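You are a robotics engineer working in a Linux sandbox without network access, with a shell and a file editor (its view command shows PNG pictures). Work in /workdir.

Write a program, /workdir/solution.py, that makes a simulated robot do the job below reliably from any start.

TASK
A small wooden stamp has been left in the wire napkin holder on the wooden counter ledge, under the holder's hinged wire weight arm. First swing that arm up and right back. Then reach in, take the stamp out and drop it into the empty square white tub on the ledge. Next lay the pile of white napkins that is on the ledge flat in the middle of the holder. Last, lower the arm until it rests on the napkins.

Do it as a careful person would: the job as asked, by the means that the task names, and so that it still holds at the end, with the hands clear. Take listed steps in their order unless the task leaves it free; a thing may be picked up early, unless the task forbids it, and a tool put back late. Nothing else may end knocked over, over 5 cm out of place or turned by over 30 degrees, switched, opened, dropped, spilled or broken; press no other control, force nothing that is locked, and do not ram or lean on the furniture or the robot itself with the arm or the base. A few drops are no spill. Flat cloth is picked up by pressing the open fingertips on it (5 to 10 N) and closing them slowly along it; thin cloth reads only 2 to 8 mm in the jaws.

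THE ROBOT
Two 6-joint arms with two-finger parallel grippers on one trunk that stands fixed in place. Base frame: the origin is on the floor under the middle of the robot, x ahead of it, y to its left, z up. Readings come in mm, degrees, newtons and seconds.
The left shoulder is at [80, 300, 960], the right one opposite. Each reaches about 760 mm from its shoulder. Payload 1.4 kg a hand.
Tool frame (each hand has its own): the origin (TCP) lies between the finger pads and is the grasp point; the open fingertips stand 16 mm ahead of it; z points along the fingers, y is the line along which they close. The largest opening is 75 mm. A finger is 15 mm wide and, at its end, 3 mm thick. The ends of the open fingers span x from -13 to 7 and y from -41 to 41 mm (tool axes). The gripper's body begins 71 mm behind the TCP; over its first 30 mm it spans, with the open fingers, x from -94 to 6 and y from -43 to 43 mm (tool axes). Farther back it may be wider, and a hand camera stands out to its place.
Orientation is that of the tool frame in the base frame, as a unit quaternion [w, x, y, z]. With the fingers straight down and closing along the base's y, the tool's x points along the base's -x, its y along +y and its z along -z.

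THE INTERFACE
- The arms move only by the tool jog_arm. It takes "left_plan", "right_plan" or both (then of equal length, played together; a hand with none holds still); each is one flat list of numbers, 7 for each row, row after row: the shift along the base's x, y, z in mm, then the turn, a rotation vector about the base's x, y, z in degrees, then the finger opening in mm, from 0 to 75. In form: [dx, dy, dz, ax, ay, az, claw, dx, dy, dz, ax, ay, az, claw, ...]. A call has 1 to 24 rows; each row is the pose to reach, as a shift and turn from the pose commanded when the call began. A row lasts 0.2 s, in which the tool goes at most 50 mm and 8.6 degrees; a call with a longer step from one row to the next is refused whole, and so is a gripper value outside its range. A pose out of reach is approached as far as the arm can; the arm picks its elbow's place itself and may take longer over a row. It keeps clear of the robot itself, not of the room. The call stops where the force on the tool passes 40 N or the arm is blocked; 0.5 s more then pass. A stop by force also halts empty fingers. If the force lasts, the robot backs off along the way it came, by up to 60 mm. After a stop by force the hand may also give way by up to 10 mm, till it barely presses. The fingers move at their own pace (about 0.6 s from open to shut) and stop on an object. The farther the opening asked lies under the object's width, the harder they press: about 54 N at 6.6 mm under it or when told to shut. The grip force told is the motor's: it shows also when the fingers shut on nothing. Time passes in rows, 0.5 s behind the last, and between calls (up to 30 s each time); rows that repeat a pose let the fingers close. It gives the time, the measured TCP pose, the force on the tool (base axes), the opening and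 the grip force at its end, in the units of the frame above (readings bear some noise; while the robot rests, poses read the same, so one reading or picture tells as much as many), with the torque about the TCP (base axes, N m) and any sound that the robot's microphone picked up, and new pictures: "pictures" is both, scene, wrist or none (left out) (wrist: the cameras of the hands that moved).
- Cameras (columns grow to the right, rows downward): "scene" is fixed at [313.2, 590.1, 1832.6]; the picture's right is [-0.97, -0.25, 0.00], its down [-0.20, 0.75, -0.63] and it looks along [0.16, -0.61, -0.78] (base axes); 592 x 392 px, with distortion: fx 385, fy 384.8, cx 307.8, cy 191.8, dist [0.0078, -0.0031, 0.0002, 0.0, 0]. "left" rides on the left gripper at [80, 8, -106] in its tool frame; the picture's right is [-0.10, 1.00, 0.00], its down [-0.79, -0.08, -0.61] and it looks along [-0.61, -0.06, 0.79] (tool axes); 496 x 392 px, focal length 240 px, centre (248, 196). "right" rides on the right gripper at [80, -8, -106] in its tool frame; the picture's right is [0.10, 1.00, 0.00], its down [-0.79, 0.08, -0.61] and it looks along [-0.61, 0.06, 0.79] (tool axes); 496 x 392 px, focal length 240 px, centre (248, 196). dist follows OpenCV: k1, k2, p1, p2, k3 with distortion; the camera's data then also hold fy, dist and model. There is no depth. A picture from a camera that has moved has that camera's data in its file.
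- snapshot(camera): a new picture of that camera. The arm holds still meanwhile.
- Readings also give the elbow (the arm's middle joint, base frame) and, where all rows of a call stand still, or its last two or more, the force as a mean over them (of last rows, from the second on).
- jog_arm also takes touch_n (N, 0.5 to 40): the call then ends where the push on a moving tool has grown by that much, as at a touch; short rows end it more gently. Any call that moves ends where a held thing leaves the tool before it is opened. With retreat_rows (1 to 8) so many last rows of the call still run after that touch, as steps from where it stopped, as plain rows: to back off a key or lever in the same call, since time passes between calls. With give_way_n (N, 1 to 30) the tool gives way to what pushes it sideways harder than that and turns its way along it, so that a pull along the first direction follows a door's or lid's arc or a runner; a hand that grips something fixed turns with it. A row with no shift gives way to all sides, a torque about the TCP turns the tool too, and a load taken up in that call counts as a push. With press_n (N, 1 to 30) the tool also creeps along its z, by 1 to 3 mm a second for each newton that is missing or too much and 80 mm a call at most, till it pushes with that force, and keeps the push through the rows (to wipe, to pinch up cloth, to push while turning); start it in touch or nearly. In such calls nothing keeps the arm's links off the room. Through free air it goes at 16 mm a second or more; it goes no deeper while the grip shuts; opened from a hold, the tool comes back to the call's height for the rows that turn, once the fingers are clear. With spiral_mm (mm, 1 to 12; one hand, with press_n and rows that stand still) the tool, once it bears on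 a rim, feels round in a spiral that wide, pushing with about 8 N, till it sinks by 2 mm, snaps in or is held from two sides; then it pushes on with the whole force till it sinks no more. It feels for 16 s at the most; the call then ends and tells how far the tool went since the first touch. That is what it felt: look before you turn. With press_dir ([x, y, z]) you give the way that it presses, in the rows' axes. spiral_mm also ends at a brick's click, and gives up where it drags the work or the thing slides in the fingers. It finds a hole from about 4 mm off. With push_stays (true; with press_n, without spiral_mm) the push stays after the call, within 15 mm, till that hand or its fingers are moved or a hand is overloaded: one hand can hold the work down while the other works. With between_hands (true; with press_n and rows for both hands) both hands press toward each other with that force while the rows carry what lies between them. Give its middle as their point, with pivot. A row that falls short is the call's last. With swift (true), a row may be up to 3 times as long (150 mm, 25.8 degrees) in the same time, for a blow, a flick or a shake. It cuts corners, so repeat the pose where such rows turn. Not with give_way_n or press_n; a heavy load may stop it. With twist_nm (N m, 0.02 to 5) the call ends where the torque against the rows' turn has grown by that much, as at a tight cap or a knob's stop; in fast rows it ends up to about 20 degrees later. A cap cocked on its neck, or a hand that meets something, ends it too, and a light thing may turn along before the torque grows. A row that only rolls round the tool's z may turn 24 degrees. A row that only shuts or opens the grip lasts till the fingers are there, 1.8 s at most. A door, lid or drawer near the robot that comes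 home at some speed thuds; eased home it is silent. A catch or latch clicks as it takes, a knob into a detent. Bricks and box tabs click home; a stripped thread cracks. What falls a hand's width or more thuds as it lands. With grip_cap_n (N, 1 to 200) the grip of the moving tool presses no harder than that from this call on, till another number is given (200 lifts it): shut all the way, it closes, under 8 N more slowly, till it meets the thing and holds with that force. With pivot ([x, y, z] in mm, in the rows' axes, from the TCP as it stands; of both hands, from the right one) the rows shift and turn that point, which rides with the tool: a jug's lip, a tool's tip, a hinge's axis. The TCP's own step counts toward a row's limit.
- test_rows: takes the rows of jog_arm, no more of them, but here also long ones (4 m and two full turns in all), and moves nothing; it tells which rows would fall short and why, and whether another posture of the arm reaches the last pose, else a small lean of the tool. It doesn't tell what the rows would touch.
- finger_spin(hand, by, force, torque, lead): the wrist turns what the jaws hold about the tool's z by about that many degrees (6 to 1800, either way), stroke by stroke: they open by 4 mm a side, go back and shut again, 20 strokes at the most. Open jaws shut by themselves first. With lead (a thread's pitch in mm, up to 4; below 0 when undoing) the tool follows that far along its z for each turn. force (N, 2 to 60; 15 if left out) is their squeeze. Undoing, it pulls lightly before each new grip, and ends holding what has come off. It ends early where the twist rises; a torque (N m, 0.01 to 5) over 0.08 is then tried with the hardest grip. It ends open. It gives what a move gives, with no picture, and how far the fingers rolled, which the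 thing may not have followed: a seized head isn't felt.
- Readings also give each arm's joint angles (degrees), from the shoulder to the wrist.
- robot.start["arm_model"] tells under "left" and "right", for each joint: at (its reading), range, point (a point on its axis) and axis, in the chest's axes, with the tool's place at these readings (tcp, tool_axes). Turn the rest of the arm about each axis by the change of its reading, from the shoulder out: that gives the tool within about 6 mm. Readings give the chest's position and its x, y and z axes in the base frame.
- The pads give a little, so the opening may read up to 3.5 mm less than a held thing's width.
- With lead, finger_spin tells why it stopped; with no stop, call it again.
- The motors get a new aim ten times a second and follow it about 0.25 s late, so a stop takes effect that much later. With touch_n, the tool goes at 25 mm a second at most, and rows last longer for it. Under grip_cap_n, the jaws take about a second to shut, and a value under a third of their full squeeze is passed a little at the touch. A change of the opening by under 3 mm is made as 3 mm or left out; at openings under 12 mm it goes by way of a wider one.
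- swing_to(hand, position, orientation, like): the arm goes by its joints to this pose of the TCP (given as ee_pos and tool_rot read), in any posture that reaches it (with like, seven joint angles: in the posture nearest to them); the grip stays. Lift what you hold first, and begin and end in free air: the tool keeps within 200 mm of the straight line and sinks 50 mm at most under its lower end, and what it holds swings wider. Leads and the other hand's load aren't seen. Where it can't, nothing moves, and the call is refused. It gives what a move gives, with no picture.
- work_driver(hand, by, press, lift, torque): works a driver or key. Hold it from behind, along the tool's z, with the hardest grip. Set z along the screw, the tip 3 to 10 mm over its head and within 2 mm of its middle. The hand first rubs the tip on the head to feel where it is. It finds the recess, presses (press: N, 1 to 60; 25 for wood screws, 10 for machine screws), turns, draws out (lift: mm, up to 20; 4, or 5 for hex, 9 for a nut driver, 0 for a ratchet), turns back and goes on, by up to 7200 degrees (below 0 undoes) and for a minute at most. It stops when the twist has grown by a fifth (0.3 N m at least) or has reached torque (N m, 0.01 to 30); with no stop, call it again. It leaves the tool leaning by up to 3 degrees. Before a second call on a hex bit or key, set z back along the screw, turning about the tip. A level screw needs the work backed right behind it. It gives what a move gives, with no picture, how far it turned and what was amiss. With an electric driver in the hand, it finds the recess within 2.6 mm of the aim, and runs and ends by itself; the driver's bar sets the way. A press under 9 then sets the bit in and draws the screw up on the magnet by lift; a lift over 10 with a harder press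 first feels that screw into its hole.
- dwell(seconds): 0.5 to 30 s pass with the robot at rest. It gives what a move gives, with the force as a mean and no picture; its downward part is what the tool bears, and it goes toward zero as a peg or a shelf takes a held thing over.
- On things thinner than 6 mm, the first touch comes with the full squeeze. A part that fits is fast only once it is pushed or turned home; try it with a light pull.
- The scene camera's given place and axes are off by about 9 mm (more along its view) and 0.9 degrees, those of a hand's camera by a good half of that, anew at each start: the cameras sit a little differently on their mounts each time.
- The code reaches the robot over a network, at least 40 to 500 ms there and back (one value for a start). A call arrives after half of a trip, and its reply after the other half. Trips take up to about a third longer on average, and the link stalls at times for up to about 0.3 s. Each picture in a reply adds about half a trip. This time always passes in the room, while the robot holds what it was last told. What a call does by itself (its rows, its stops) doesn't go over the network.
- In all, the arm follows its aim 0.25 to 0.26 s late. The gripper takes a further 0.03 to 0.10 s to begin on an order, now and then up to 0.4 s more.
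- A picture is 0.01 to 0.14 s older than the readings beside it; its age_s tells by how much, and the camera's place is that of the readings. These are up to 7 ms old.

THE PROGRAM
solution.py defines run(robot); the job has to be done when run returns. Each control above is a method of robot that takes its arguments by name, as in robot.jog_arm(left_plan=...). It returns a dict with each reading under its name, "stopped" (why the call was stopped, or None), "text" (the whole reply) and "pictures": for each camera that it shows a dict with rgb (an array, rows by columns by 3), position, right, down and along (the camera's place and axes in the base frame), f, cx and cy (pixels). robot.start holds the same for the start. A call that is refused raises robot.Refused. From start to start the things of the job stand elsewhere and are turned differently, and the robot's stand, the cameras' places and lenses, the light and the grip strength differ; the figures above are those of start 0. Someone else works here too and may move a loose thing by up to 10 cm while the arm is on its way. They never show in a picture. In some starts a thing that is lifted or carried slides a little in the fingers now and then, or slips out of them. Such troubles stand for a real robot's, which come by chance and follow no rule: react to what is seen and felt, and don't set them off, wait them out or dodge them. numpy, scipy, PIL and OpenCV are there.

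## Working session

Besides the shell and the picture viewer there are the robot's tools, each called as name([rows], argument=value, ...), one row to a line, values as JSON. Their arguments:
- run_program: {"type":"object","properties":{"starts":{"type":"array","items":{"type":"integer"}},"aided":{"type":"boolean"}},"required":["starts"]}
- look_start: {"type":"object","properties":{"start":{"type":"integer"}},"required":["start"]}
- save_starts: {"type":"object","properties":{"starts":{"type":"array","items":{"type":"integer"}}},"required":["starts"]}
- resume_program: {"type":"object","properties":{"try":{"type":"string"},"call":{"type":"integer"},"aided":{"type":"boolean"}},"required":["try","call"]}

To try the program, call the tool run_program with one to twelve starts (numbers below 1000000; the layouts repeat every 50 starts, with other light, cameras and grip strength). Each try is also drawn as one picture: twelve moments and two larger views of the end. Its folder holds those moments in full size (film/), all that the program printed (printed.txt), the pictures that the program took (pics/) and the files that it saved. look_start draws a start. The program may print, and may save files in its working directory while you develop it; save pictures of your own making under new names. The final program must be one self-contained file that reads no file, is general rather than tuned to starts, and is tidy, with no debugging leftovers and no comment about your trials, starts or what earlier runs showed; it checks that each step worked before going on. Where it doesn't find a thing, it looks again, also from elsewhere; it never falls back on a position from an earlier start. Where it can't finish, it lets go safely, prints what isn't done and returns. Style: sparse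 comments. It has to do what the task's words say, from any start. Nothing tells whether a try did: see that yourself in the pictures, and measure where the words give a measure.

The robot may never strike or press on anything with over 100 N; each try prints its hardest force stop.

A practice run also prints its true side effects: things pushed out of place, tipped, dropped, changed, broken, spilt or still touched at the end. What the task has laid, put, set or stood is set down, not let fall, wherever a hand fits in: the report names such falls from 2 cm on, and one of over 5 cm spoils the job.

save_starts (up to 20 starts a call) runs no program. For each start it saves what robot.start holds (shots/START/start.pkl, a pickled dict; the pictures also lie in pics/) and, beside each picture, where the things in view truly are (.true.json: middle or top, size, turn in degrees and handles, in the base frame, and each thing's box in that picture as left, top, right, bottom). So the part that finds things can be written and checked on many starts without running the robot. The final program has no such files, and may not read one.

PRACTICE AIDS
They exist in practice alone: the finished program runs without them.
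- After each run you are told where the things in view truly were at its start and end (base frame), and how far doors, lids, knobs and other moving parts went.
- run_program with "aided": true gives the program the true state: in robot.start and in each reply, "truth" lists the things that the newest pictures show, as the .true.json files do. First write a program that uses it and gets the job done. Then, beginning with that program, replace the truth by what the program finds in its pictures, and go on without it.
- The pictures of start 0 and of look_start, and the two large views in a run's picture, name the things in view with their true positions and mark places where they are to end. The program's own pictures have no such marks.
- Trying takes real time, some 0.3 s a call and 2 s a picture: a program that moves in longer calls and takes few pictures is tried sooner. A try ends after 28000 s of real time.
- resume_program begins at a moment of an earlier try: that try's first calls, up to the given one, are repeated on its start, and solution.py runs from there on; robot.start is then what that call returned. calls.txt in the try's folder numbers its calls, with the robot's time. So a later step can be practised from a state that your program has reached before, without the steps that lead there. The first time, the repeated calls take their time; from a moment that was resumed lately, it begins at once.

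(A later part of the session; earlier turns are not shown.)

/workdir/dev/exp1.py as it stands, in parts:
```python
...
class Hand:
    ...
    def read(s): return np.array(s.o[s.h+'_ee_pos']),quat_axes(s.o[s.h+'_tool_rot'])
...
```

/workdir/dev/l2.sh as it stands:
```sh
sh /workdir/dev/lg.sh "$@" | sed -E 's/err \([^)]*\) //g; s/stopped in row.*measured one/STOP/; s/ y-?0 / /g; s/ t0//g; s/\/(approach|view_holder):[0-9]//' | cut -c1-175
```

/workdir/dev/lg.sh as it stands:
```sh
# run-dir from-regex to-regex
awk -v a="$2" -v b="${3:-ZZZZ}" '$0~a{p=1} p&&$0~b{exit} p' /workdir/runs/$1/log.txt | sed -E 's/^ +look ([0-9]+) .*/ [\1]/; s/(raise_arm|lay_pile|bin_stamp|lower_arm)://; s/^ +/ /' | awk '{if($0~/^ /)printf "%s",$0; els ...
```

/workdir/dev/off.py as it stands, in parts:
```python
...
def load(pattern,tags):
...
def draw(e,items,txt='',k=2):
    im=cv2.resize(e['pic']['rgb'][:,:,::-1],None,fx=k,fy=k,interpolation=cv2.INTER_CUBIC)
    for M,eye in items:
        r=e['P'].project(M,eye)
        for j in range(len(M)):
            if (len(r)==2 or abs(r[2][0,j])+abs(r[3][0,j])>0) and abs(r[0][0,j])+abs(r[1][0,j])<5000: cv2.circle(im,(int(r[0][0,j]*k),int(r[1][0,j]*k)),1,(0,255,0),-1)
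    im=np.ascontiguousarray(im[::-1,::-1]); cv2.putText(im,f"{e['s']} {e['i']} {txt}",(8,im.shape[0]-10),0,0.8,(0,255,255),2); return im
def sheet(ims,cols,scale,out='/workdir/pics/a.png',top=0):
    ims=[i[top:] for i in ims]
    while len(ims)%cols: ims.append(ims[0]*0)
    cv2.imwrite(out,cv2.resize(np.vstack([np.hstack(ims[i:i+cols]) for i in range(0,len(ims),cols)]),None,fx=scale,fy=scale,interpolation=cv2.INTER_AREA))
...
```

run_program(starts=[74,78,83,77,79,80,81,82,84,85,86,87], aided=true)

```text
start 74: the program ran to its end; ended at 274 s after 137 calls; force stops 0; side effects: none; picture: runs/021_start74/film.png
truly, at the start (base frame, mm): napkin weight arm middle [590.0, 118.0, 1048.0], turned to 32.1 degrees (shut 0.0, open 130.0); loyalty stamp middle [580.0, 109.0, 1013.0], turned -7.0 degrees; plastic tub middle [569.0, -234.0, 1015.0], turned 77.0 degrees; napkin pile middle [614.0, 327.0, 973.0], turned -1.0 degrees; wire napkin holder middle [584.0, 119.0, 1010.0], turned -7.0 degrees; vinegar bottle middle [735.0, 269.0, 998.0], turned -62.0 degrees; oil bottle middle [780.0, 351.0, 962.0], turned -7.0 degrees; salmon tin middle [812.0, 228.0, 889.0], turned -73.0 degrees; salmon tin middle [810.0, 228.0, 928.0], turned -31.0 degrees; tip tin middle [769.0, 505.0, 932.0], turned -57.0 degrees; salmon tin middle [810.0, 228.0, 967.0], turned -29.0 degrees; salmon tin middle [811.0, 228.0, 1006.0], turned -38.0 degrees; salmon tin middle [810.0, 228.0, 1045.0], turned -64.0 degrees
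truly, at the end (base frame, mm): napkin weight arm middle [598.0, 117.0, 1017.0], turned to 5.8 degrees (shut 0.0, open 130.0); loyalty stamp middle [562.0, -247.0, 1003.0], turned -27.0 degrees; plastic tub middle [563.0, -246.0, 1015.0], turned 78.0 degrees; napkin pile middle [585.0, 115.0, 987.0], turned -9.0 degrees; wire napkin holder middle [588.0, 118.0, 1010.0], turned -7.0 degrees; one-dollar coin middle [512.0, -633.0, 966.0], turned 83.0 degrees; vinegar bottle middle [735.0, 269.0, 998.0], turned -62.0 degrees
truly, parts that move: napkin weight arm turns from 0 (shut) to 130 (open) degrees: 32.1 at the start, 5.6 to 121.2 on the way, 5.8 at the end
All done.

start 78: the program ran to its end; ended at 206 s after 87 calls; force stops 0; side effects: stamp on the floor; picture: runs/021_start78/film.png
truly, at the start (base frame, mm): napkin weight arm middle [616.0, -36.0, 1041.0], turned to 32.1 degrees (shut 0.0, open 130.0); loyalty stamp middle [606.0, -45.0, 1006.0], turned -5.0 degrees; plastic tub middle [593.0, -303.0, 1008.0], turned 145.0 degrees; napkin pile middle [600.0, 218.0, 966.0], turned 52.0 degrees; wire napkin holder middle [609.0, -36.0, 1003.0], turned -5.0 degrees; tip tin middle [781.0, 356.0, 925.0], turned -55.0 degrees; vinegar bottle middle [756.0, 119.0, 991.0], turned -60.0 degrees; oil bottle middle [798.0, 203.0, 955.0], turned -5.0 degrees
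truly, at the end (base frame, mm): napkin weight arm middle [693.0, -42.0, 1102.0], turned to 121.7 degrees (shut 0.0, open 130.0); loyalty stamp middle [-314.0, -972.0, 19.0], turned 113.0 degrees; plastic tub middle [593.0, -303.0, 1008.0], turned 145.0 degrees; napkin pile middle [600.0, 218.0, 966.0], turned 52.0 degrees; wire napkin holder middle [609.0, -36.0, 1003.0], turned -4.0 degrees
truly, parts that move: napkin weight arm turns from 0 (shut) to 130 (open) degrees: 32.1 at the start, 32.1 to 121.8 on the way, 121.7 at the end
the right hand was stopped (stopped in row 5 (right hand): the held thing left the tool; the commanded pose is now the measured one)
the right hand was stopped (stopped in row 7 (right hand): the held thing left the tool; the commanded pose is now the measured one)
the stamp is not in sight
the stamp is not in sight
Not done: bin stamp, lay pile, lower arm

start 83: the program ran to its end; ended at 181 s after 84 calls; force stops 0; side effects: none; picture: runs/021_start83/film.png
truly, at the start (base frame, mm): napkin weight arm middle [610.0, 91.0, 1038.0], turned to 32.1 degrees (shut 0.0, open 130.0); loyalty stamp middle [602.0, 81.0, 1003.0], turned 4.0 degrees; plastic tub middle [614.0, -147.0, 1005.0], turned 57.0 degrees; napkin pile middle [577.0, 415.0, 963.0], turned 36.0 degrees; wire napkin holder middle [604.0, 91.0, 1000.0], turned 4.0 degrees; vinegar bottle middle [726.0, 266.0, 988.0], turned -51.0 degrees; oil bottle middle [755.0, 355.0, 952.0], turned 4.0 degrees; tip tin middle [715.0, 504.0, 922.0], turned -46.0 degrees; salmon tin middle [807.0, 240.0, 957.0], turned -18.0 degrees; salmon tin middle [807.0, 240.0, 996.0], turned -28.0 degrees; salmon tin middle [807.0, 240.0, 1035.0], turned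 -53.0 degrees; sauce bottle middle [837.0, 337.0, 977.0], turned -46.0 degrees
truly, at the end (base frame, mm): napkin weight arm middle [688.0, 95.0, 1099.0], turned to 121.2 degrees (shut 0.0, open 130.0); loyalty stamp middle [652.0, 43.0, 985.0], turned 142.0 degrees; plastic tub middle [614.0, -147.0, 1005.0], turned 57.0 degrees; napkin pile middle [577.0, 415.0, 963.0], turned 36.0 degrees; wire napkin holder middle [605.0, 91.0, 1000.0], turned 3.0 degrees; vinegar bottle middle [726.0, 266.0, 988.0], turned -51.0 degrees
truly, parts that move: napkin weight arm turns from 0 (shut) to 130 (open) degrees: 32.1 at the start, 32.1 to 121.2 on the way, 121.2 at the end
the right hand was stopped (stopped in row 8 (right hand): the held thing left the tool; the commanded pose is now the measured one)
the right hand can't reach the place
the right hand can't reach the place
the right hand can't reach the place
Not done: bin stamp, lay pile, lower arm

start 77: the program ran to its end; ended at 262 s after 132 calls; force stops 0; side effects: none; picture: runs/021_start77/film.png
truly, at the start (base frame, mm): napkin weight arm middle [580.0, 30.0, 1037.0], turned to 32.1 degrees (shut 0.0, open 130.0); loyalty stamp middle [571.0, 20.0, 1001.0], turned 0.0 degrees; plastic tub middle [594.0, -223.0, 1003.0], turned -79.0 degrees; napkin pile middle [553.0, 333.0, 961.0], turned -107.0 degrees; wire napkin holder middle [574.0, 30.0, 998.0], turned 0.0 degrees; vinegar bottle middle [707.0, 196.0, 986.0], turned -55.0 degrees; tip tin middle [713.0, 434.0, 921.0], turned -50.0 degrees; oil bottle middle [742.0, 283.0, 951.0], turned 0.0 degrees
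truly, at the end (base frame, mm): napkin weight arm middle [591.0, 29.0, 1005.0], turned to 5.8 degrees (shut 0.0, open 130.0); loyalty stamp middle [589.0, -225.0, 991.0], turned -28.0 degrees; plastic tub middle [593.0, -217.0, 1003.0], turned -80.0 degrees; napkin pile middle [580.0, 28.0, 975.0], turned -92.0 degrees; wire napkin holder middle [581.0, 29.0, 998.0], turned 0.0 degrees; vinegar bottle middle [707.0, 196.0, 986.0], turned -55.0 degrees
truly, parts that move: napkin weight arm turns from 0 (shut) to 130 (open) degrees: 32.1 at the start, 5.6 to 121 on the way, 5.8 at the end
All done.

start 79: the program ran to its end; ended at 258 s after 133 calls; force stops 0; side effects: none; picture: runs/021_start79/film.png
truly, at the start (base frame, mm): napkin weight arm middle [564.0, -60.0, 1032.0], turned to 32.1 degrees (shut 0.0, open 130.0); loyalty stamp middle [555.0, -69.0, 997.0], turned -3.0 degrees; plastic tub middle [547.0, -417.0, 999.0], turned 148.0 degrees; napkin pile middle [579.0, 201.0, 957.0], turned 7.0 degrees; wire napkin holder middle [558.0, -59.0, 994.0], turned -3.0 degrees; tip tin middle [714.0, 339.0, 916.0], turned -53.0 degrees; vinegar bottle middle [698.0, 101.0, 982.0], turned -58.0 degrees; oil bottle middle [737.0, 186.0, 946.0], turned -3.0 degrees
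truly, at the end (base frame, mm): napkin weight arm middle [573.0, -60.0, 1001.0], turned to 5.8 degrees (shut 0.0, open 130.0); loyalty stamp middle [536.0, -444.0, 990.0], turned -8.0 degrees; plastic tub middle [547.0, -418.0, 999.0], turned 148.0 degrees; napkin pile middle [561.0, -61.0, 971.0], turned -3.0 degrees; wire napkin holder middle [564.0, -60.0, 994.0], turned -2.0 degrees
truly, parts that move: napkin weight arm turns from 0 (shut) to 130 (open) degrees: 32.1 at the start, 5.8 to 121.5 on the way, 5.8 at the end
All done.

start 80: the program ran to its end; ended at 264 s after 133 calls; force stops 0; side effects: none; picture: runs/021_start80/film.png
truly, at the start (base frame, mm): napkin weight arm middle [572.0, 33.0, 1041.0], turned to 32.1 degrees (shut 0.0, open 130.0); loyalty stamp middle [563.0, 23.0, 1006.0], turned 0.0 degrees; plastic tub middle [581.0, -164.0, 1008.0], turned 144.0 degrees; napkin pile middle [529.0, 282.0, 966.0], turned 86.0 degrees; wire napkin holder middle [566.0, 33.0, 1003.0], turned 0.0 degrees; vinegar bottle middle [697.0, 201.0, 991.0], turned -55.0 degrees; oil bottle middle [732.0, 288.0, 955.0], turned 0.0 degrees
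truly, at the end (base frame, mm): napkin weight arm middle [580.0, 32.0, 1010.0], turned to 5.8 degrees (shut 0.0, open 130.0); plastic tub middle [579.0, -166.0, 1008.0], turned 145.0 degrees; napkin pile middle [571.0, 28.0, 980.0], turned 88.0 degrees; wire napkin holder middle [571.0, 32.0, 1003.0], turned 0.0 degrees; vinegar bottle middle [697.0, 201.0, 991.0], turned -55.0 degrees
truly, parts that move: napkin weight arm turns from 0 (shut) to 130 (open) degrees: 32.1 at the start, 5.7 to 121.2 on the way, 5.8 at the end
All done.

start 81: the program ran to its end; ended at 258 s after 131 calls; force stops 0; side effects: none; picture: runs/021_start81/film.png
truly, at the start (base frame, mm): napkin weight arm middle [555.0, -61.0, 1030.0], turned to 32.1 degrees (shut 0.0, open 130.0); loyalty stamp middle [545.0, -70.0, 995.0], turned -7.0 degrees; plastic tub middle [504.0, -384.0, 997.0], turned -38.0 degrees; napkin pile middle [557.0, 189.0, 955.0], turned 168.0 degrees; wire napkin holder middle [548.0, -60.0, 992.0], turned -7.0 degrees; tip tin middle [732.0, 326.0, 914.0], turned -57.0 degrees; oil bottle middle [744.0, 173.0, 944.0], turned -7.0 degrees; vinegar bottle middle [699.0, 90.0, 980.0], turned -62.0 degrees
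truly, at the end (base frame, mm): napkin weight arm middle [564.0, -61.0, 999.0], turned to 5.8 degrees (shut 0.0, open 130.0); loyalty stamp middle [499.0, -384.0, 985.0], turned -12.0 degrees; plastic tub middle [503.0, -385.0, 997.0], turned -38.0 degrees; napkin pile middle [548.0, -64.0, 969.0], turned 172.0 degrees; wire napkin holder middle [554.0, -60.0, 992.0], turned -7.0 degrees
truly, parts that move: napkin weight arm turns from 0 (shut) to 130 (open) degrees: 32.1 at the start, 5.8 to 121 on the way, 5.8 at the end
All done.

start 82: the program ran to its end; ended at 253 s after 129 calls; force stops 0; side effects: none; picture: runs/021_start82/film.png
truly, at the start (base frame, mm): napkin weight arm middle [590.0, 10.0, 1042.0], turned to 32.1 degrees (shut 0.0, open 130.0); loyalty stamp middle [581.0, 0.0, 1007.0], turned -2.0 degrees; plastic tub middle [542.0, -207.0, 1009.0], turned -170.0 degrees; napkin pile middle [548.0, 210.0, 967.0], turned 92.0 degrees; wire napkin holder middle [583.0, 10.0, 1004.0], turned -2.0 degrees; tip tin middle [738.0, 409.0, 926.0], turned -52.0 degrees; vinegar bottle middle [723.0, 171.0, 992.0], turned -57.0 degrees; oil bottle middle [761.0, 257.0, 956.0], turned -2.0 degrees; salmon tin middle [801.0, 136.0, 961.0], turned -24.0 degrees
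truly, at the end (base frame, mm): napkin weight arm middle [602.0, 8.0, 1011.0], turned to 5.8 degrees (shut 0.0, open 130.0); loyalty stamp middle [575.0, -277.0, 997.0], turned -8.0 degrees; plastic tub middle [583.0, -281.0, 1009.0], turned -169.0 degrees; napkin pile middle [587.0, 6.0, 981.0], turned 85.0 degrees; wire napkin holder middle [592.0, 8.0, 1004.0], turned -3.0 degrees
truly, parts that move: napkin weight arm turns from 0 (shut) to 130 (open) degrees: 32.1 at the start, 5.8 to 120.7 on the way, 5.8 at the end
All done.

start 84: the program ran to its end; ended at 260 s after 130 calls; force stops 0; side effects: none; picture: runs/021_start84/film.png
truly, at the start (base frame, mm): napkin weight arm middle [573.0, 73.0, 1038.0], turned to 32.1 degrees (shut 0.0, open 130.0); loyalty stamp middle [566.0, 62.0, 1002.0], turned 6.0 degrees; plastic tub middle [606.0, -297.0, 1004.0], turned 55.0 degrees; napkin pile middle [496.0, 438.0, 962.0], turned -66.0 degrees; wire napkin holder middle [567.0, 73.0, 1000.0], turned 6.0 degrees; vinegar bottle middle [681.0, 253.0, 987.0], turned -49.0 degrees; tip tin middle [660.0, 490.0, 922.0], turned -44.0 degrees; oil bottle middle [706.0, 343.0, 952.0], turned 6.0 degrees
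truly, at the end (base frame, mm): napkin weight arm middle [584.0, 73.0, 1006.0], turned to 5.8 degrees (shut 0.0, open 130.0); plastic tub middle [602.0, -302.0, 1004.0], turned 56.0 degrees; napkin pile middle [568.0, 72.0, 976.0], turned -85.0 degrees; wire napkin holder middle [575.0, 72.0, 1000.0], turned 6.0 degrees; vinegar bottle middle [681.0, 253.0, 987.0], turned -49.0 degrees; oil bottle middle [706.0, 343.0, 952.0], turned 6.0 degrees; salmon tin middle [764.0, 230.0, 1113.0], turned -1.0 degrees; tip tin middle [660.0, 490.0, 922.0], turned -44.0 degrees; salmon tin middle [765.0, 230.0, 1074.0], turned -83.0 degrees
truly, parts that move: napkin weight arm turns from 0 (shut) to 130 (open) degrees: 32.1 at the start, 5.8 to 120.8 on the way, 5.8 at the end
All done.

start 85: the program ran to its end; ended at 266 s after 126 calls; force stops 0; side effects: none; picture: runs/021_start85/film.png
truly, at the start (base frame, mm): napkin weight arm middle [595.0, -12.0, 1048.0], turned to 32.1 degrees (shut 0.0, open 130.0); loyalty stamp middle [586.0, -22.0, 1012.0], turned -2.0 degrees; plastic tub middle [566.0, -288.0, 1014.0], turned 33.0 degrees; napkin pile middle [561.0, 219.0, 972.0], turned 3.0 degrees; wire napkin holder middle [588.0, -12.0, 1009.0], turned -2.0 degrees; tip tin middle [739.0, 388.0, 932.0], turned -52.0 degrees; vinegar bottle middle [726.0, 150.0, 997.0], turned -57.0 degrees; oil bottle middle [764.0, 236.0, 962.0], turned -2.0 degrees; salmon tin middle [806.0, 116.0, 889.0], turned -68.0 degrees; salmon tin middle [804.0, 116.0, 928.0], turned -26.0 degrees
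truly, at the end (base frame, mm): napkin weight arm middle [605.0, -13.0, 1016.0], turned to 5.8 degrees (shut 0.0, open 130.0); loyalty stamp middle [574.0, -352.0, 1002.0], turned -6.0 degrees; plastic tub middle [581.0, -348.0, 1014.0], turned 32.0 degrees; napkin pile middle [588.0, -13.0, 986.0], turned -4.0 degrees; wire napkin holder middle [595.0, -13.0, 1009.0], turned -2.0 degrees
truly, parts that move: napkin weight arm turns from 0 (shut) to 130 (open) degrees: 32.1 at the start, 5.4 to 120.3 on the way, 5.8 at the end
All done.

start 86: the program ran to its end; ended at 267 s after 134 calls; force stops 0; side effects: none; picture: runs/021_start86/film.png
truly, at the start (base frame, mm): napkin weight arm middle [569.0, -26.0, 1047.0], turned to 32.1 degrees (shut 0.0, open 130.0); loyalty stamp middle [560.0, -36.0, 1011.0], turned -4.0 degrees; plastic tub middle [539.0, -307.0, 1013.0], turned -132.0 degrees; napkin pile middle [536.0, 174.0, 971.0], turned 86.0 degrees; wire napkin holder middle [563.0, -26.0, 1009.0], turned -4.0 degrees; tip tin middle [725.0, 370.0, 931.0], turned -54.0 degrees; vinegar bottle middle [705.0, 132.0, 996.0], turned -59.0 degrees; oil bottle middle [746.0, 217.0, 961.0], turned -4.0 degrees; salmon tin middle [784.0, 96.0, 888.0], turned -70.0 degrees; salmon tin middle [782.0, 96.0, 927.0], turned -28.0 degrees; salmon tin middle [782.0, 96.0, 966.0], turned -26.0 degrees
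truly, at the end (base frame, mm): napkin weight arm middle [577.0, -26.0, 1016.0], turned to 5.8 degrees (shut 0.0, open 130.0); loyalty stamp middle [533.0, -305.0, 1001.0], turned -1.0 degrees; plastic tub middle [535.0, -310.0, 1013.0], turned -132.0 degrees; napkin pile middle [561.0, -31.0, 985.0], turned 84.0 degrees; wire napkin holder middle [567.0, -26.0, 1009.0], turned -4.0 degrees; vinegar bottle middle [705.0, 132.0, 996.0], turned -59.0 degrees
truly, parts that move: napkin weight arm turns from 0 (shut) to 130 (open) degrees: 32.1 at the start, 5.8 to 120.6 on the way, 5.8 at the end
All done.

start 87: the program ran to its end; ended at 310 s after 137 calls; force stops 0; side effects: none; picture: runs/021_start87/film.png
truly, at the start (base frame, mm): napkin weight arm middle [547.0, 36.0, 1047.0], turned to 32.1 degrees (shut 0.0, open 130.0); loyalty stamp middle [538.0, 27.0, 1011.0], turned -2.0 degrees; plastic tub middle [506.0, -257.0, 1013.0], turned 118.0 degrees; napkin pile middle [546.0, 349.0, 971.0], turned -149.0 degrees; wire napkin holder middle [541.0, 36.0, 1008.0], turned -2.0 degrees; vinegar bottle middle [679.0, 199.0, 996.0], turned -57.0 degrees; tip tin middle [691.0, 437.0, 931.0], turned -52.0 degrees; oil bottle middle [717.0, 285.0, 961.0], turned -2.0 degrees
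truly, at the end (base frame, mm): napkin weight arm middle [556.0, 36.0, 1015.0], turned to 5.8 degrees (shut 0.0, open 130.0); loyalty stamp middle [466.0, -250.0, 1002.0], turned -19.0 degrees; plastic tub middle [499.0, -254.0, 1013.0], turned 116.0 degrees; napkin pile middle [547.0, 33.0, 985.0], turned 177.0 degrees; wire napkin holder middle [547.0, 36.0, 1008.0], turned -1.0 degrees; vinegar bottle middle [679.0, 199.0, 996.0], turned -57.0 degrees; oil bottle middle [717.0, 285.0, 961.0], turned -2.0 degrees; tip tin middle [691.0, 437.0, 931.0], turned -52.0 degrees
truly, parts that move: napkin weight arm turns from 0 (shut) to 130 (open) degrees: 32.1 at the start, 5.5 to 119.8 on the way, 5.8 at the end
All done.
```

```bash
cd /workdir && sh dev/l2.sh 021_start78 'take_stamp' 'zzzz' | head -80; echo; sh dev/l2.sh 021_start83 'take_stamp' 'zzzz' | head -40
```

```text
R 5/take_stamp:10 (-116 -39 135) p48 lag (1.2 0.9 -0.2) w74.5 [10] fit holder (0.4 11.9 0.5) q 0.97 find stamp (-2.3 -9.9 -1.0) q 0.85
R 5/take_stamp:11 (-38 -12.6 98) p42 lag (-0.2 1.2 -0.9) w74.5 [11] fit holder (2.0 7.1 0.7) q 1.00 find stamp (-5.2 -10.0 -0.2) q 0.85
R 5/take_stamp:13 (-7.2 -4.0 63) p42 lag (2.3 0.3 1.1) w64.7
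R 5/take_stamp:14 (-7.3 -3.2 62) p42 lag (0.1 -0.8 0.4) w64.7 TRUE stamp (-4.1 -10.4 49) y1 t1
R 5/take_stamp:15 (-8.9 -3.5 61) p43 lag (1.6 -0.5 1.8) w29.6 TRUE stamp (0.4 -16.0 49) y-4 t7
FAILED the right hand was stopped (STOP)
R 5/take_stamp:21 (-6.4 -4.9 98) p38 lag (0.0 0.0 0.0) w0.0 STOP TRUE stamp (5.5 -16.6 48) y-4
R withdraw:7 (-37 -12.4 121) p38 lag (-0.3 -0.7 1.1) w0.0
R withdraw:8 (-44 -14.6 119) p42 lag (-0.1 -2.4 3.7) w0.0
R withdraw:10/park_all:5 (-264 -275 182) p48 lag (-0.3 -0.5 -2.1) w74.5
R 2/view_side:3 (-141 -193 179) p50 lag (1.3 0.3 -1.1) w74.5 [12] fit tub (4.8 -256 -30) q 1.13
R 3/stamp_in_tub:6 (-21 -230 175) p50 lag (0.4 -1.1 -0.2) w74.5 [13] fit tub (3.3 -260 -29) q 0.77 share 0.00
R 5/take_stamp:10 (-118 -83 141) p48 lag (1.4 -1.3 -1.1) w74.5 [14] fit holder (0.4 9.6 0.0) q 0.99 find stamp (4.8 -15.4 -3.3) q 0.80
R 5/take_stamp:11 (-33 -12.7 97) p42 lag (0.0 0.0 0.3) w74.5 [15] fit holder (0.4 7.9 -0.4) q 1.06 find stamp (1.6 -17.0 -5.6) q 0.86
R 5/take_stamp:13 (-0.7 -10.3 64) p38 lag (0.8 0.9 0.1) w66.7
R 5/take_stamp:14 (-0.7 -9.4 66) p38 lag (-0.0 -0.9 -2.0) w66.7 TRUE stamp (5.4 -15.6 48) y-4 t1
R 5/take_stamp:15 (-1.3 -10.3 66) p38 lag (0.6 -0.1 -2.1) w30.4 TRUE stamp (4.5 -16.7 60) y1 t2
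R 5/take_stamp:21 (-1.4 -10.9 78) p39 lag (-0.3 1.0 8.1) w30.4 TRUE stamp (-672 -1053 -924) y18 t82
FAILED the right hand was stopped (STOP)
R 5/take_stamp:22 (-16.5 -10.5 179) p28 lag (0.0 0.0 0.0) w0.0 heard: thud STOP TRUE stamp (-838 -1013 -939) y118 t91
R withdraw:7 (-46 -28 198) p29 lag (-1.1 -0.0 0.6) w0.0
R withdraw:8 (-46 -29 199) p29 lag (0.1 0.6 -1.7) w0.0
R withdraw:10/park_all:5 (-263 -275 183) p47 lag (-2.2 -0.6 -2.4) w74.8
R 2/view_side:3 (-141 -374 179) p50 lag (1.0 1.7 -1.2) w74.8 [16] fit tub (5.1 -256 -26) q 1.04
R 3/stamp_in_tub:6 (-19.7 -234 176) p50 lag (-0.1 2.7 -1.0) w74.8 [17] fit tub (4.2 -259 -29) q 0.83 share 0.00
R 5/take_stamp:10 (-130 -2.6 134) p48 lag (0.2 1.4 1.0) w74.8 [18] fit holder (0.6 8.6 0.7) q 1.12 find stamp (55 87 -1.6) q 0.08
FAILED the stamp is not in sight
R withdraw:7 (-157 -4.0 167) p44 lag (-1.5 -1.3 -0.5) w74.8
R withdraw:8 (-157 -4.0 178) p44 lag (-0.5 -0.0 -0.1) w74.8
R withdraw:10/park_all:5 (-263 -275 186) p47 lag (-1.2 -0.2 -3.5) w74.8
R 2/view_side:3 (-141 -272 176) p50 lag (0.9 0.4 1.6) w74.8 [19] fit tub (4.5 -257 -29) q 1.07
R 3/stamp_in_tub:6 (-22 -232 174) p50 lag (1.0 -0.2 0.7) w74.8 [20] fit tub (5.4 -259 -29) q 0.79 share 0.00
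R 5/take_stamp:10 (-116 -39 135) p48 lag (1.7 1.6 0.4) w74.8 [21] fit holder (0.5 11.4 0.6) q 1.10 find stamp (70 17.3 -24) q -0.00
FAILED the stamp is not in sight
R withdraw:7 (-144 -48 166) p45 lag (-0.2 -0.5 0.7) w74.8
R withdraw:8 (-144 -48 178) p45 lag (0.0 -0.6 -0.3) w74.8
R withdraw:10/park_all:5 (-263 -276 185) p49 lag (-0.7 0.6 -2.0) w74.8



R 5/take_stamp:10 (-112 -57 136) p39 lag (-1.4 -0.6 -0.9) w74.9 [10] fit holder (1.3 -16.5 0.3) q 0.96 find stamp (0.9 -9.5 -1.3) q 0.91
R 5/take_stamp:11 (-41 -42 83) p26 lag (-0.1 -0.2 2.2) w74.9 [11] fit holder (0.6 -19.9 0.2) q 1.19 find stamp (1.7 -8.3 -0.4) q 1.06
R 5/take_stamp:13 (-0.3 -29 64) p26 lag (1.3 -0.0 -0.9) w65.1
R 5/take_stamp:14 (-0.5 -28 65) p26 lag (0.2 -0.7 -0.8) w65.1 TRUE stamp (-1.6 -9.9 48) y-1 t2
R 5/take_stamp:15 (-1.2 -28 62) p26 lag (1.0 -0.4 2.6) w29.6 TRUE stamp (-1.7 -10.9 68) y9 t2
R 5/take_stamp:21 (-1.1 -30 82) p27 lag (1.0 0.7 4.1) w29.6 TRUE arm 96.3 stamp (46 -50 30) y133 t91
FAILED the right hand was stopped (STOP)
R 5/take_stamp:22 (-14.5 -29 175) p17 lag (0.0 0.0 0.0) w10.1 heard: thud STOP TRUE stamp (46 -50 30) y138 t91
R withdraw:7 (-13.9 -28 172) p17 lag (-0.6 -1.1 2.6) w0.0
R withdraw:8 (-14.2 -27 153) p20 lag (-0.1 -1.2 12.0) w0.0
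R withdraw:10/park_all:5 (-310 -388 177) p50 lag (-0.6 0.1 3.9) w74.9
R 2/view_side:3 (-140 -220 177) p45 lag (0.4 -0.3 0.9) w74.9 [12] fit tub (-6.9 -256 54) q 1.04
R 3/stamp_in_tub:6 (-29 -222 174) p45 lag (-1.5 -1.4 1.1) w74.9 [13] fit tub (-7.6 -260 53) q 0.84 share 0.00
R 5/take_stamp:10 (-119 -109 136) p48 lag (-0.0 -1.6 4.3) w74.9 [14] fit holder (1.4 -18.9 -0.6) q 0.93 find stamp (74 0.8 38) q 0.46
FAILED the right hand can't reach the place
R withdraw:7 (-158 -120 161) p48 lag (-1.2 -1.7 2.6) w74.9
R withdraw:8 (-158 -119 179) p48 lag (0.9 -0.6 -1.3) w74.9
R withdraw:10/park_all:5 (-310 -389 182) p50 lag (0.4 0.6 2.2) w74.9
R 2/view_side:3 (-141 -400 178) p50 lag (0.6 0.8 0.5) w74.9 [15] fit tub (-7.8 -257 54) q 0.95
R 3/stamp_in_tub:6 (-34 -232 175) p45 lag (1.6 0.4 -0.4) w74.9 [16] fit tub (-4.1 -255 54) q 0.98 share 0.00
R 5/take_stamp:10 (-128 -28 135) p36 lag (-0.3 0.4 0.4) w74.9 [17] fit holder (1.3 -19.8 -0.0) q 1.07 find stamp (38 -33 -2.6) q 0.49
R 5/take_stamp:11 (-6.5 -68 82) p22 lag (0.9 -1.4 0.1) w74.9 [18] fit holder (1.6 -20.0 0.5) q 1.09 find stamp (128 15.6 28) q 0.47
FAILED the right hand can't reach the place TRUE arm 96.5 holder (1.0 -0.1 45) y-1 stamp (45 -51 30) y138 t91
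R withdraw:7 (-37 -81 93) p22 lag (-1.9 -0.2 3.1) w74.9
R withdraw:8 (-37 -82 178) p22 lag (0.1 0.7 0.4) w74.9
R withdraw:10/park_all:5 (-308 -387 180) p50 lag (-0.1 -0.8 0.9) w74.9
R 2/view_side:3 (-142 -300 178) p50 lag (2.0 0.1 0.1) w74.9 [19] fit tub (-7.6 -258 53) q 1.06
R 3/stamp_in_tub:6 (-33 -233 175) p45 lag (-0.1 0.2 -0.3) w74.9 [20] fit tub (-4.5 -257 54) q 0.95 share 0.00
R 5/take_stamp:10 (-110 -65 127) p43 lag (-3.1 -0.9 7.7) w74.9 [21] fit holder (1.7 -18.8 -0.4) q 1.02 find stamp (85 -15.5 11.9) q 0.62
FAILED the right hand can't reach the place
R withdraw:7 (-143 -77 150) p45 lag (0.5 1.7 6.4) w74.9
R withdraw:8 (-141 -77 182) p40 lag (-1.6 -0.9 -3.8) w74.9
R withdraw:10/park_all:5 (-311 -388 180) p50 lag (3.4 -0.3 1.2) w74.9
```

```bash
cd /workdir && python dev/sm.py 021 1 1
```

```text
74 a96.5 H(1 -1) | S-T(-1 -1 -12) T(-4 -13) | P-H(-4 -3 z22 y-2) | a-18.9 H(4 -0) P-H(-3 -3) sh06
77 a96.2 H(1 0) | S-T(-4 -8 -12) T(-1 6) | P-H(-1 -2 z22 y-2) | a-18.9 H(7 -1) P-H(-1 -1) sh07
78 a97.0 H(0 0 y1) | !!right hand the held thing left the tool; t!! | !!right hand the held thing left the tool; t!! | !!stamp is not in sight!! | !!stamp is not in sight!! | S-T(-845 -746 -989 t91) T(0 0) sh00 sh00 sh00
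79 a96.8 H(1 -1 y1) | S-T(-10 -27 -9 t36) T(0 -1) | P-H(-3 -2 z22) | a-18.9 H(6 -1 y1) P-H(-3 -1) sh05
80 a96.5 H(1 -1) | S-T(5 8 -12) T(-2 -2) | P-H(0 -5 z22 y-2) | a-18.9 H(5 -1) P-H(0 -4) sh07
81 a96.3 H(2 1) | S-T(-4 0 -12) T(-1 -1) | P-H(-5 -6 z22 y-1) | a-18.9 H(6 1) P-H(-6 -5) sh06
82 a96.0 H(3 -1) | S-T(-8 4 -12) T(44 -72) | P-H(-5 -3 z22 y-2) | a-18.9 H(9 -2) P-H(-5 -2) sh06
83 a96.4 H(2 -0) | !!right hand the held thing left the tool; t!! | !!right hand can't reach the place!! | !!right hand can't reach the place!! | !!right hand can't reach the place!! | S-T(50 187 -20 t91) T(0 0) sh00 sh00 sh00
84 a96.1 H(2 -1) | S-T(-14 2 -12) T(-4 -5) | P-H(-7 -0 z22) | a-18.9 H(8 -2) P-H(-7 1) sh06
85 a95.5 H(4 -1 y1) | S-T(-7 -4 -12) T(17 -59) | P-H(-7 -0 z22 y-2) | a-18.9 H(7 -1) P-H(-7 -0) sh06
86 a95.9 H(2 1) | S-T(-2 5 -12) T(-4 -3) | P-H(-7 -5 z22 y-1) | a-18.9 H(4 0) P-H(-6 -5) sh06
87 a95.0 H(4 0) | S-T(-33 3 -11 t49) T(-7 3) | P-H(1 -3 z22 y-1) | a-18.9 H(6 0 y1) P-H(0 -3) sh07
fit holder survey:5/view_from_both_sides:7 24 [53, 53, 55] 81 100
fit holder survey:8/view_from_both_sides:7 18 [61, 62, 65] 79 92
fit holder raise_arm:2 12 [83, 91, 92] 98 103
find stamp raise_arm:2 12 [41, 47, 53] 79 96
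fit holder raise_arm:9 24 [97, 98, 100] 108 120
fit_arm raise_arm:13 12 [52, 62, 62] 65 71
fit_arm raise_arm:19 12 [57, 57, 59] 61 72
fit tub bin_stamp:2 18 [95, 101, 104] 108 123
fit holder bin_stamp:5/take_stamp:10 18 [82, 89, 90] 97 112
find stamp bin_stamp:5/take_stamp:10 18 [0, 8, 46] 76 97
fit holder bin_stamp:5/take_stamp:12 14 [90, 95, 96] 104 119
find stamp bin_stamp:5/take_stamp:12 14 [47, 54, 69] 82 106
fit tub bin_stamp:6/drop_stamp:6 12 [64, 70, 73] 79 106
fit tub bin_stamp:7/stamp_in_tub:6 10 [68, 79, 80] 85 96
fit pile lay_pile:4 10 [94, 101, 105] 110 113
fit pile lay_pile:5/slide_to_edge:8 24 [85, 95, 96] 104 115
fit pile lay_pile:5/slide_to_edge:16/drag:18 11 [77, 78, 78] 80 88
fit pile lay_pile:6/take_pile:8 10 [107, 110, 110] 112 112
fit pile lay_pile:6/take_pile:11/pile_stays:1 10 [77, 91, 92] 95 107
fit holder lay_pile:8 10 [74, 79, 80] 82 89
fit holder lay_pile:10/centre_pile:3/pile_in_holder:1 10 [78, 78, 78] 80 86
find pile lay_pile:10/centre_pile:3/pile_in_holder:1 10 [84, 86, 87] 89 94
fit holder lower_arm:2 10 [75, 77, 77] 80 82
fit holder lower_arm:3 20 [68, 68, 68] 73 85
fit_arm lower_arm:5 20 [48, 54, 55] 63 73
fit holder lower_arm:10 10 [74, 75, 76] 80 84
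fit_arm lower_arm:10 10 [58, 59, 61] 70 82
fit holder check_pile:1/pile_in_holder:1 10 [75, 76, 78] 80 89
find pile check_pile:1/pile_in_holder:1 10 [73, 78, 78] 80 91
fit tub bin_stamp:3/stamp_in_tub:6 6 [77, 79, 83] 84 98
fit pile lay_pile:5/slide_to_edge:14/drag:18 1 [93] 93 93
```

View /workdir/runs/021_start78/film.png

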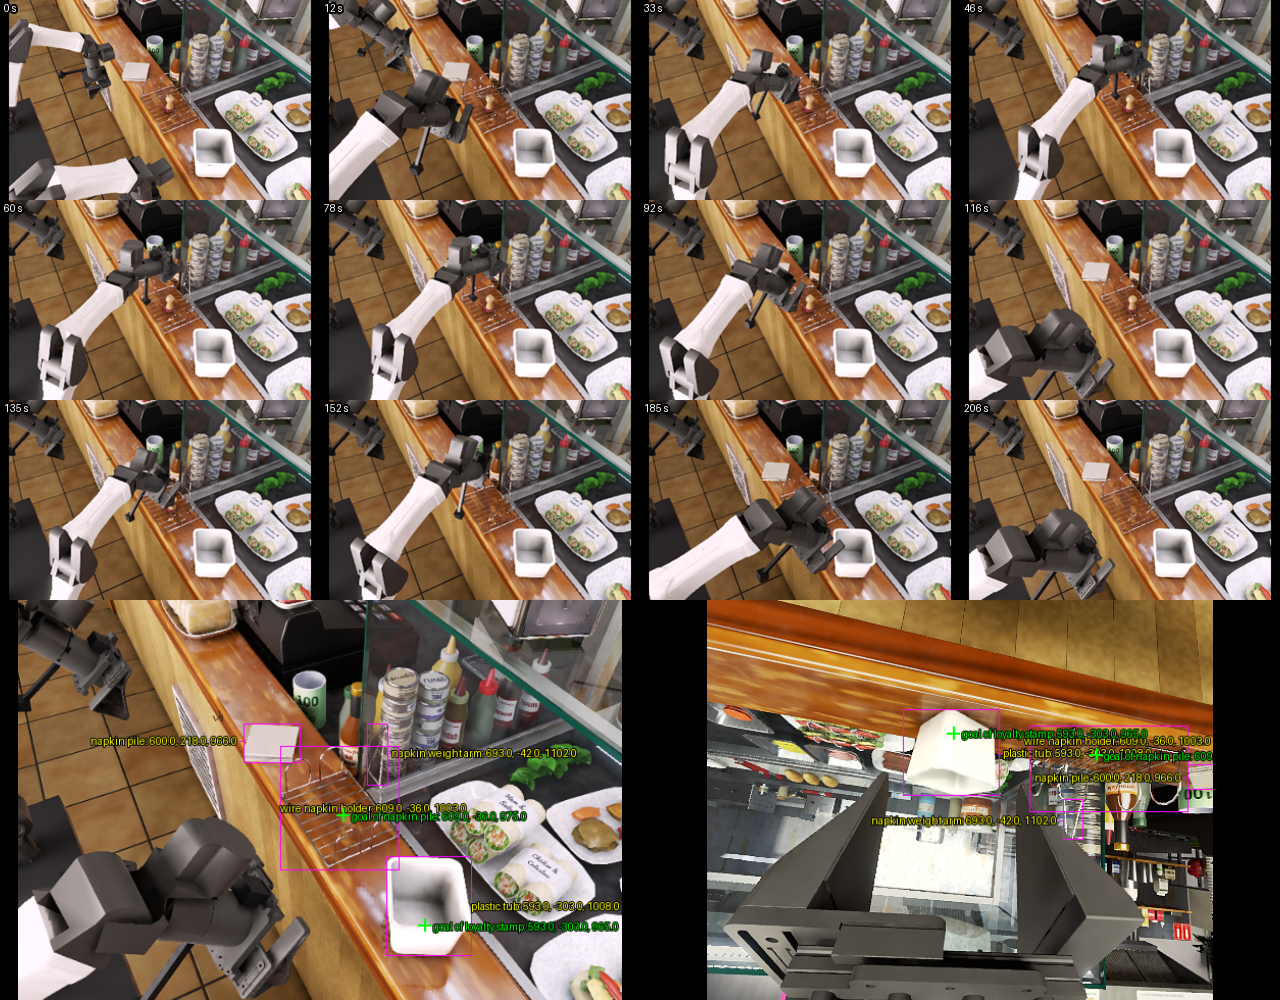

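```bash
cd /workdir && ls runs/021_start78 runs/021_start78/pics runs/021_start78/film; sed -n 36,66p runs/021_start78/calls.txt | cut -c1-220; for d in runs/019_* runs/020_* runs/021_*; do echo "$d $(grep -B1 -A2 'take_stamp:15' $d/log.txt | sed -E 's/bin_stamp:5.take_stamp//; s/ +/ /g; s/TRUE//; s/arm \S+//; s/holder \([^)]*\) \S+ \S+//' | tr '\n' '|' | cut -c1-260)"; done
```

```text
runs/021_start78:
calls.txt
film
film.png
log.pkl
log.txt
pics
printed.txt
solution.py

runs/021_start78/film:
00_0s.png
01_12s.png
02_33s.png
03_46s.png
04_60s.png
05_78s.png
06_92s.png
07_116s.png
08_135s.png
09_152s.png
10_185s.png
11_206s.png

runs/021_start78/pics:
000_left.json
000_left.png
000_right.json
000_right.png
000_scene.json
000_scene.png
007_left.json
007_left.png
008_right.json
008_right.png
012_left.json
012_left.png
013_right.json
013_right.png
017_right.json
017_right.png
019_right.json
019_right.png
022_right.json
022_right.png
035_right.json
035_right.png
051_right.json
051_right.png
055_right.json
055_right.png
057_right.json
057_right.png
060_right.json
060_right.png
072_right.json
072_right.png
075_right.json
075_right.png
077_right.json
077_right.png
080_right.json
080_right.png
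093_right.json
093_right.png
095_right.json
095_right.png
098_right.json
098_right.png
104_right.json
104_right.png
106_right.json
106_right.png
109_right.json
109_right.png
36 75.9 s jog_arm
37 78.2 s jog_arm
38 80.0 s jog_arm
39 80.4 s snapshot
40 83.0 s jog_arm
41 86.6 s jog_arm
42 87.0 s snapshot
43 91.3 s jog_arm
44 91.7 s snapshot
45 95.0 s jog_arm
46 95.3 s snapshot
47 99.3 s jog_arm
48 100.5 s jog_arm
49 103.9 s jog_arm
50 107.1 s jog_arm
51 109.6 s jog_arm
52 111.9 s jog_arm
53 115.6 s jog_arm
54 118.3 s jog_arm
55 118.6 s snapshot
56 125.0 s jog_arm
57 125.4 s snapshot
58 130.8 s jog_arm
59 131.2 s snapshot
60 134.6 s jog_arm
61 134.9 s snapshot
62 138.9 s jog_arm
63 140.0 s jog_arm
64 143.7 s jog_arm
65 146.0 s jog_arm
66 149.4 s jog_arm
runs/019_start13   stamp (-1.4 -9.9 48) y-0 t1|R :15 (3.7 41 65) p32 lag (-3.0 -1.4 -2.2) w29.4|  stamp (-3.5 -12.9 70) y-5 t2|R :21 (0.1 40 88) p31 lag (-2.5 -0.9 -2.3) w29.4|
runs/019_start16   stamp (2.9 -10.0 49) y0 t3|R :15 (2.1 -10.3 69) p37 lag (0.2 -0.2 -2.4) w30.2|  stamp (-1.2 -12.0 74) y5 t3|R :21 (-1.0 -11.9 94) p38 lag (1.6 0.9 -7.2) w30.2|
runs/019_start17 R :14 (-1.0 -49 64) p42 lag (0.1 -0.2 -0.1) w64.8|R :15 (-0.9 -49 64) p42 lag (0.0 -0.1 -0.3) w30.0|  stamp (0.2 -15.0 65) y-4 t1|R :21 (-1.9 -51 82) p42 lag (-0.4 1.7 4.4) w30.0|
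runs/019_start18   stamp (-1.3 -9.0 48) y0 t1|R :15 (2.1 58 63) p34 lag (-1.1 -1.1 -0.5) w29.4|  stamp (-3.4 -11.9 71) y9 t3|R :21 (0.1 56 91) p33 lag (-0.2 -0.4 -4.5) w29.4|
runs/019_start19   stamp (2.0 -3.0 50) y1 t6|R :15 (-2.2 -43 61) p42 lag (0.1 -0.2 2.0) w29.8|  stamp (2.0 -4.0 63) y6 t6|R :21 (-2.2 -45 75) p40 lag (1.0 0.1 11.3) w29.8|
runs/019_start20   stamp (-1.3 -10.0 49) y-1 t2|R :15 (-2.0 -12.6 63) p42 lag (-0.4 -0.4 1.6) w29.7|  stamp (-4.3 -11.9 63) y19 t2|R :21 (-4.5 -14.7 77) p43 lag (0.9 -0.3 9.5) w29.7|
runs/019_start22   stamp (1.5 -7.9 49) y-0 t2|R :15 (-0.7 -64 65) p42 lag (-0.0 -0.7 -0.7) w29.9|  stamp (0.8 -11.0 68) y-5 t2|R :21 (-2.7 -65 84) p42 lag (0.8 -0.0 3.0) w29.9|
runs/019_start23 R :14 (-0.9 -15.6 64) p42 lag (0.1 -0.4 0.9) w64.8|R :15 (-0.9 -15.3 64) p42 lag (0.1 -0.7 1.2) w30.0|  stamp (1.3 -12.0 69) y-4 t1|R :21 (-2.5 -14.8 84) p43 lag (0.6 -0.1 2.9) w30.0|
runs/019_start24   stamp (-0.5 -4.1 50) y1 t5|R :15 (-10.4 132 62) p26 lag (0.3 -0.1 3.3) w29.5|  stamp (-0.4 -5.1 58) y3 t5|R :21 (-10.6 130 72) p25 lag (-0.5 0.6 14.0) w29.4|
runs/019_start28    stamp (-2.3 -8.2 48) y-0 t2|R :15 (-0.8 -32 68) p41 lag (-1.2 -1.1 -6.2) w29.9|  stamp (-3.9 -12.4 64) y-5 t3|R :21 (-3.3 -34 84) p39 lag (-1.4 0.0 2.5) w29.9|
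runs/020_start13   stamp (-8.4 -9.7 49) y-0 t1|R :15 (-9.5 38 61) p34 lag (0.8 0.8 2.6) w29.4|  stamp (-8.5 -10.7 68) y20 t2|R :21 (-9.9 38 80) p35 lag (0.1 0.9 6.3) w29.4|
runs/020_start18   stamp (-1.3 -11.0 50) y0 t2|R :15 (1.1 55 57) p35 lag (1.3 0.4 6.8) w29.4|  stamp (-3.4 -12.9 85) y-5 t3|R :21 (-2.6 55 93) p31 lag (3.2 0.3 -6.6) w29.4|
runs/020_start22   stamp (0.6 -9.0 49) y-0 t2|R :15 (-1.5 -65 64) p42 lag (0.1 -0.1 0.0) w29.9|  stamp (-1.2 -11.1 66) y-5 t2|R :21 (-4.5 -66 81) p43 lag (1.3 0.8 5.8) w29.9|
runs/020_start24   stamp (-0.4 -5.1 49) y-0 t5|R :15 (1.1 130 65) p26 lag (0.8 -0.5 0.0) w29.9|  stamp (-1.4 -5.2 57) y3 t5|R :21 (1.5 129 74) p24 lag (0.1 -0.1 11.6) w29.9|
runs/020_start25   stamp (-0.6 -9.0 50) y0 t5|R :15 (-2.6 27 61) p42 lag (0.3 -0.6 3.5) w29.5|  stamp (-2.7 -9.8 72) y5 t4|R :21 (-4.1 25 83) p42 lag (-0.1 -0.1 3.5) w29.5|
runs/020_start26   stamp (0.1 -12.0 49) y-0 t1|R :15 (2.5 31 65) p41 lag (-1.0 -0.0 -4.7) w29.4|  stamp (-4.0 -12.7 62) y2 t1|R :21 (-1.5 28 79) p40 lag (0.5 0.3 7.3) w29.4|
runs/020_start28   stamp (-1.3 -8.1 50) y-0 t2|R :15 (-2.2 -31 63) p39 lag (1.6 0.3 0.5) w29.6|  stamp (-1.3 -8.1 71) y5 t2|R :21 (-2.2 -31 84) p39 lag (0.1 0.8 1.9) w29.6|
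runs/020_start33   stamp (-1.6 -9.9 51) y0 t2|R :15 (0.3 66 60) p26 lag (1.1 0.0 0.9) w29.6|  stamp (-4.8 -12.7 71) y20 t3|R :21 (-1.9 65 80) p27 lag (1.5 0.8 5.6) w29.6|
runs/021_start74 R :14 (-0.5 18.2 66) p26 lag (1.1 -1.0 -1.2) w65.0|R :15 (-0.9 16.7 65) p26 lag (1.6 0.5 -0.2) w30.1|  stamp (-2.7 -11.4 64) y2 t1|R :21 (-0.7 16.0 81) p27 lag (0.3 1.4 4.4) w30.1|
runs/021_start77   stamp (-1.9 -11.0 53) y-1 t1|R :15 (-4.7 -10.4 64) p42 lag (1.8 0.1 1.6) w29.6|  stamp (-4.9 -12.0 68) y1 t2|R :21 (-6.9 -12.3 79) p40 lag (0.3 -0.4 7.9) w29.6|
runs/021_start78   stamp (-4.1 -10.4 49) y1 t1|R :15 (-8.9 -3.5 61) p43 lag (1.6 -0.5 1.8) w29.6|  stamp (0.4 -16.0 49) y-4 t7|FAILED the right hand was stopped (stopped in row 5 (right hand): the held thing left the tool; the commanded pose is now the measured one)|--|  stamp
runs/021_start79   stamp (-1.6 -9.1 48) y1 t3|R :15 (-4.8 -2.9 65) p42 lag (0.7 -0.5 -1.6) w30.0|  stamp (-2.5 -10.1 67) y-5 t3|R :21 (-5.8 -2.9 84) p43 lag (0.3 -0.5 2.5) w30.0|
runs/021_start80 R :14 (-2.5 -5.2 64) p42 lag (0.0 0.3 -0.7) w64.9|R :15 (-2.5 -4.4 65) p42 lag (-0.0 -0.5 -1.7) w29.6|  stamp (-3.0 -10.0 66) y20 t2|R :21 (-2.4 -5.4 84) p42 lag (0.5 0.8 2.8) w29.6|
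runs/021_start81 R :14 (-3.4 9.0 65) p42 lag (0.3 -0.7 -0.4) w65.0|R :15 (-3.1 8.7 65) p42 lag (0.0 -0.4 -0.4) w29.9|  stamp (-3.7 -11.5 66) y-4 t1|R :21 (-7.1 7.7 82) p43 lag (1.6 1.1 4.5) w29.9|
runs/021_start82   stamp (0.5 -12.0 48) y-0 t2|R :15 (-0.8 9.9 68) p42 lag (0.0 -0.1 -1.6) w30.0|  stamp (-2.5 -11.1 58) y5 t3|R :21 (-3.8 10.5 78) p40 lag (0.7 0.7 8.3) w30.0|
runs/021_start83   stamp (-1.6 -9.9 48) y-1 t2|R :15 (-1.2 -28 62) p26 lag (1.0 -0.4 2.6) w29.6|  stamp (-1.7 -10.9 68) y9 t2|R :21 (-1.1 -30 82) p27 lag (1.0 0.7 4.1) w29.6|
runs/021_start84 R :14 (0.7 -26 69) p37 lag (-0.2 -1.2 -3.5) w65.1|R :15 (0.8 -27 70) p37 lag (-0.4 -0.7 -4.5) w29.7|  stamp (-1.5 -13.9 62) y-5 t2|R :21 (-1.9 -27 86) p35 lag (-0.6 -1.1 0.7) w30.1|
runs/021_start85   stamp (1.4 -11.0 48) y1 t1|R :15 (-1.7 -15.2 64) p42 lag (0.4 -1.1 -0.2) w29.8|  stamp (-0.6 -11.0 68) y5 t3|R :21 (-3.2 -16.8 84) p39 lag (0.4 0.3 2.3) w29.8|
runs/021_start86   stamp (-0.5 -8.0 49) y-0 t2|R :15 (-1.5 -18.4 66) p42 lag (0.3 -0.4 -1.8) w30.0|  stamp (-3.4 -10.2 67) y-5 t3|R :21 (-5.0 -18.1 84) p43 lag (1.8 -0.2 2.8) w30.0|
runs/021_start87   stamp (1.3 -11.0 49) y-0 t0|R :15 (-3.1 -14.6 65) p42 lag (1.5 0.2 -1.0) w29.5|  stamp (2.3 -10.9 76) y-5 t4|R :21 (-3.9 -14.3 92) p38 lag (1.1 -0.5 -5.6) w29.5|
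```

```bash
cd /workdir && cat > /tmp/v.py <<'EOF'
exec(open('/workdir/dev/off.py').read())
D=load('021_start83',lambda t,i:i in (11,14,17,18))
sheet([draw(e,[]) for e in D],2,0.75)
EOF
python /tmp/v.py
```

```text
(no output)
```

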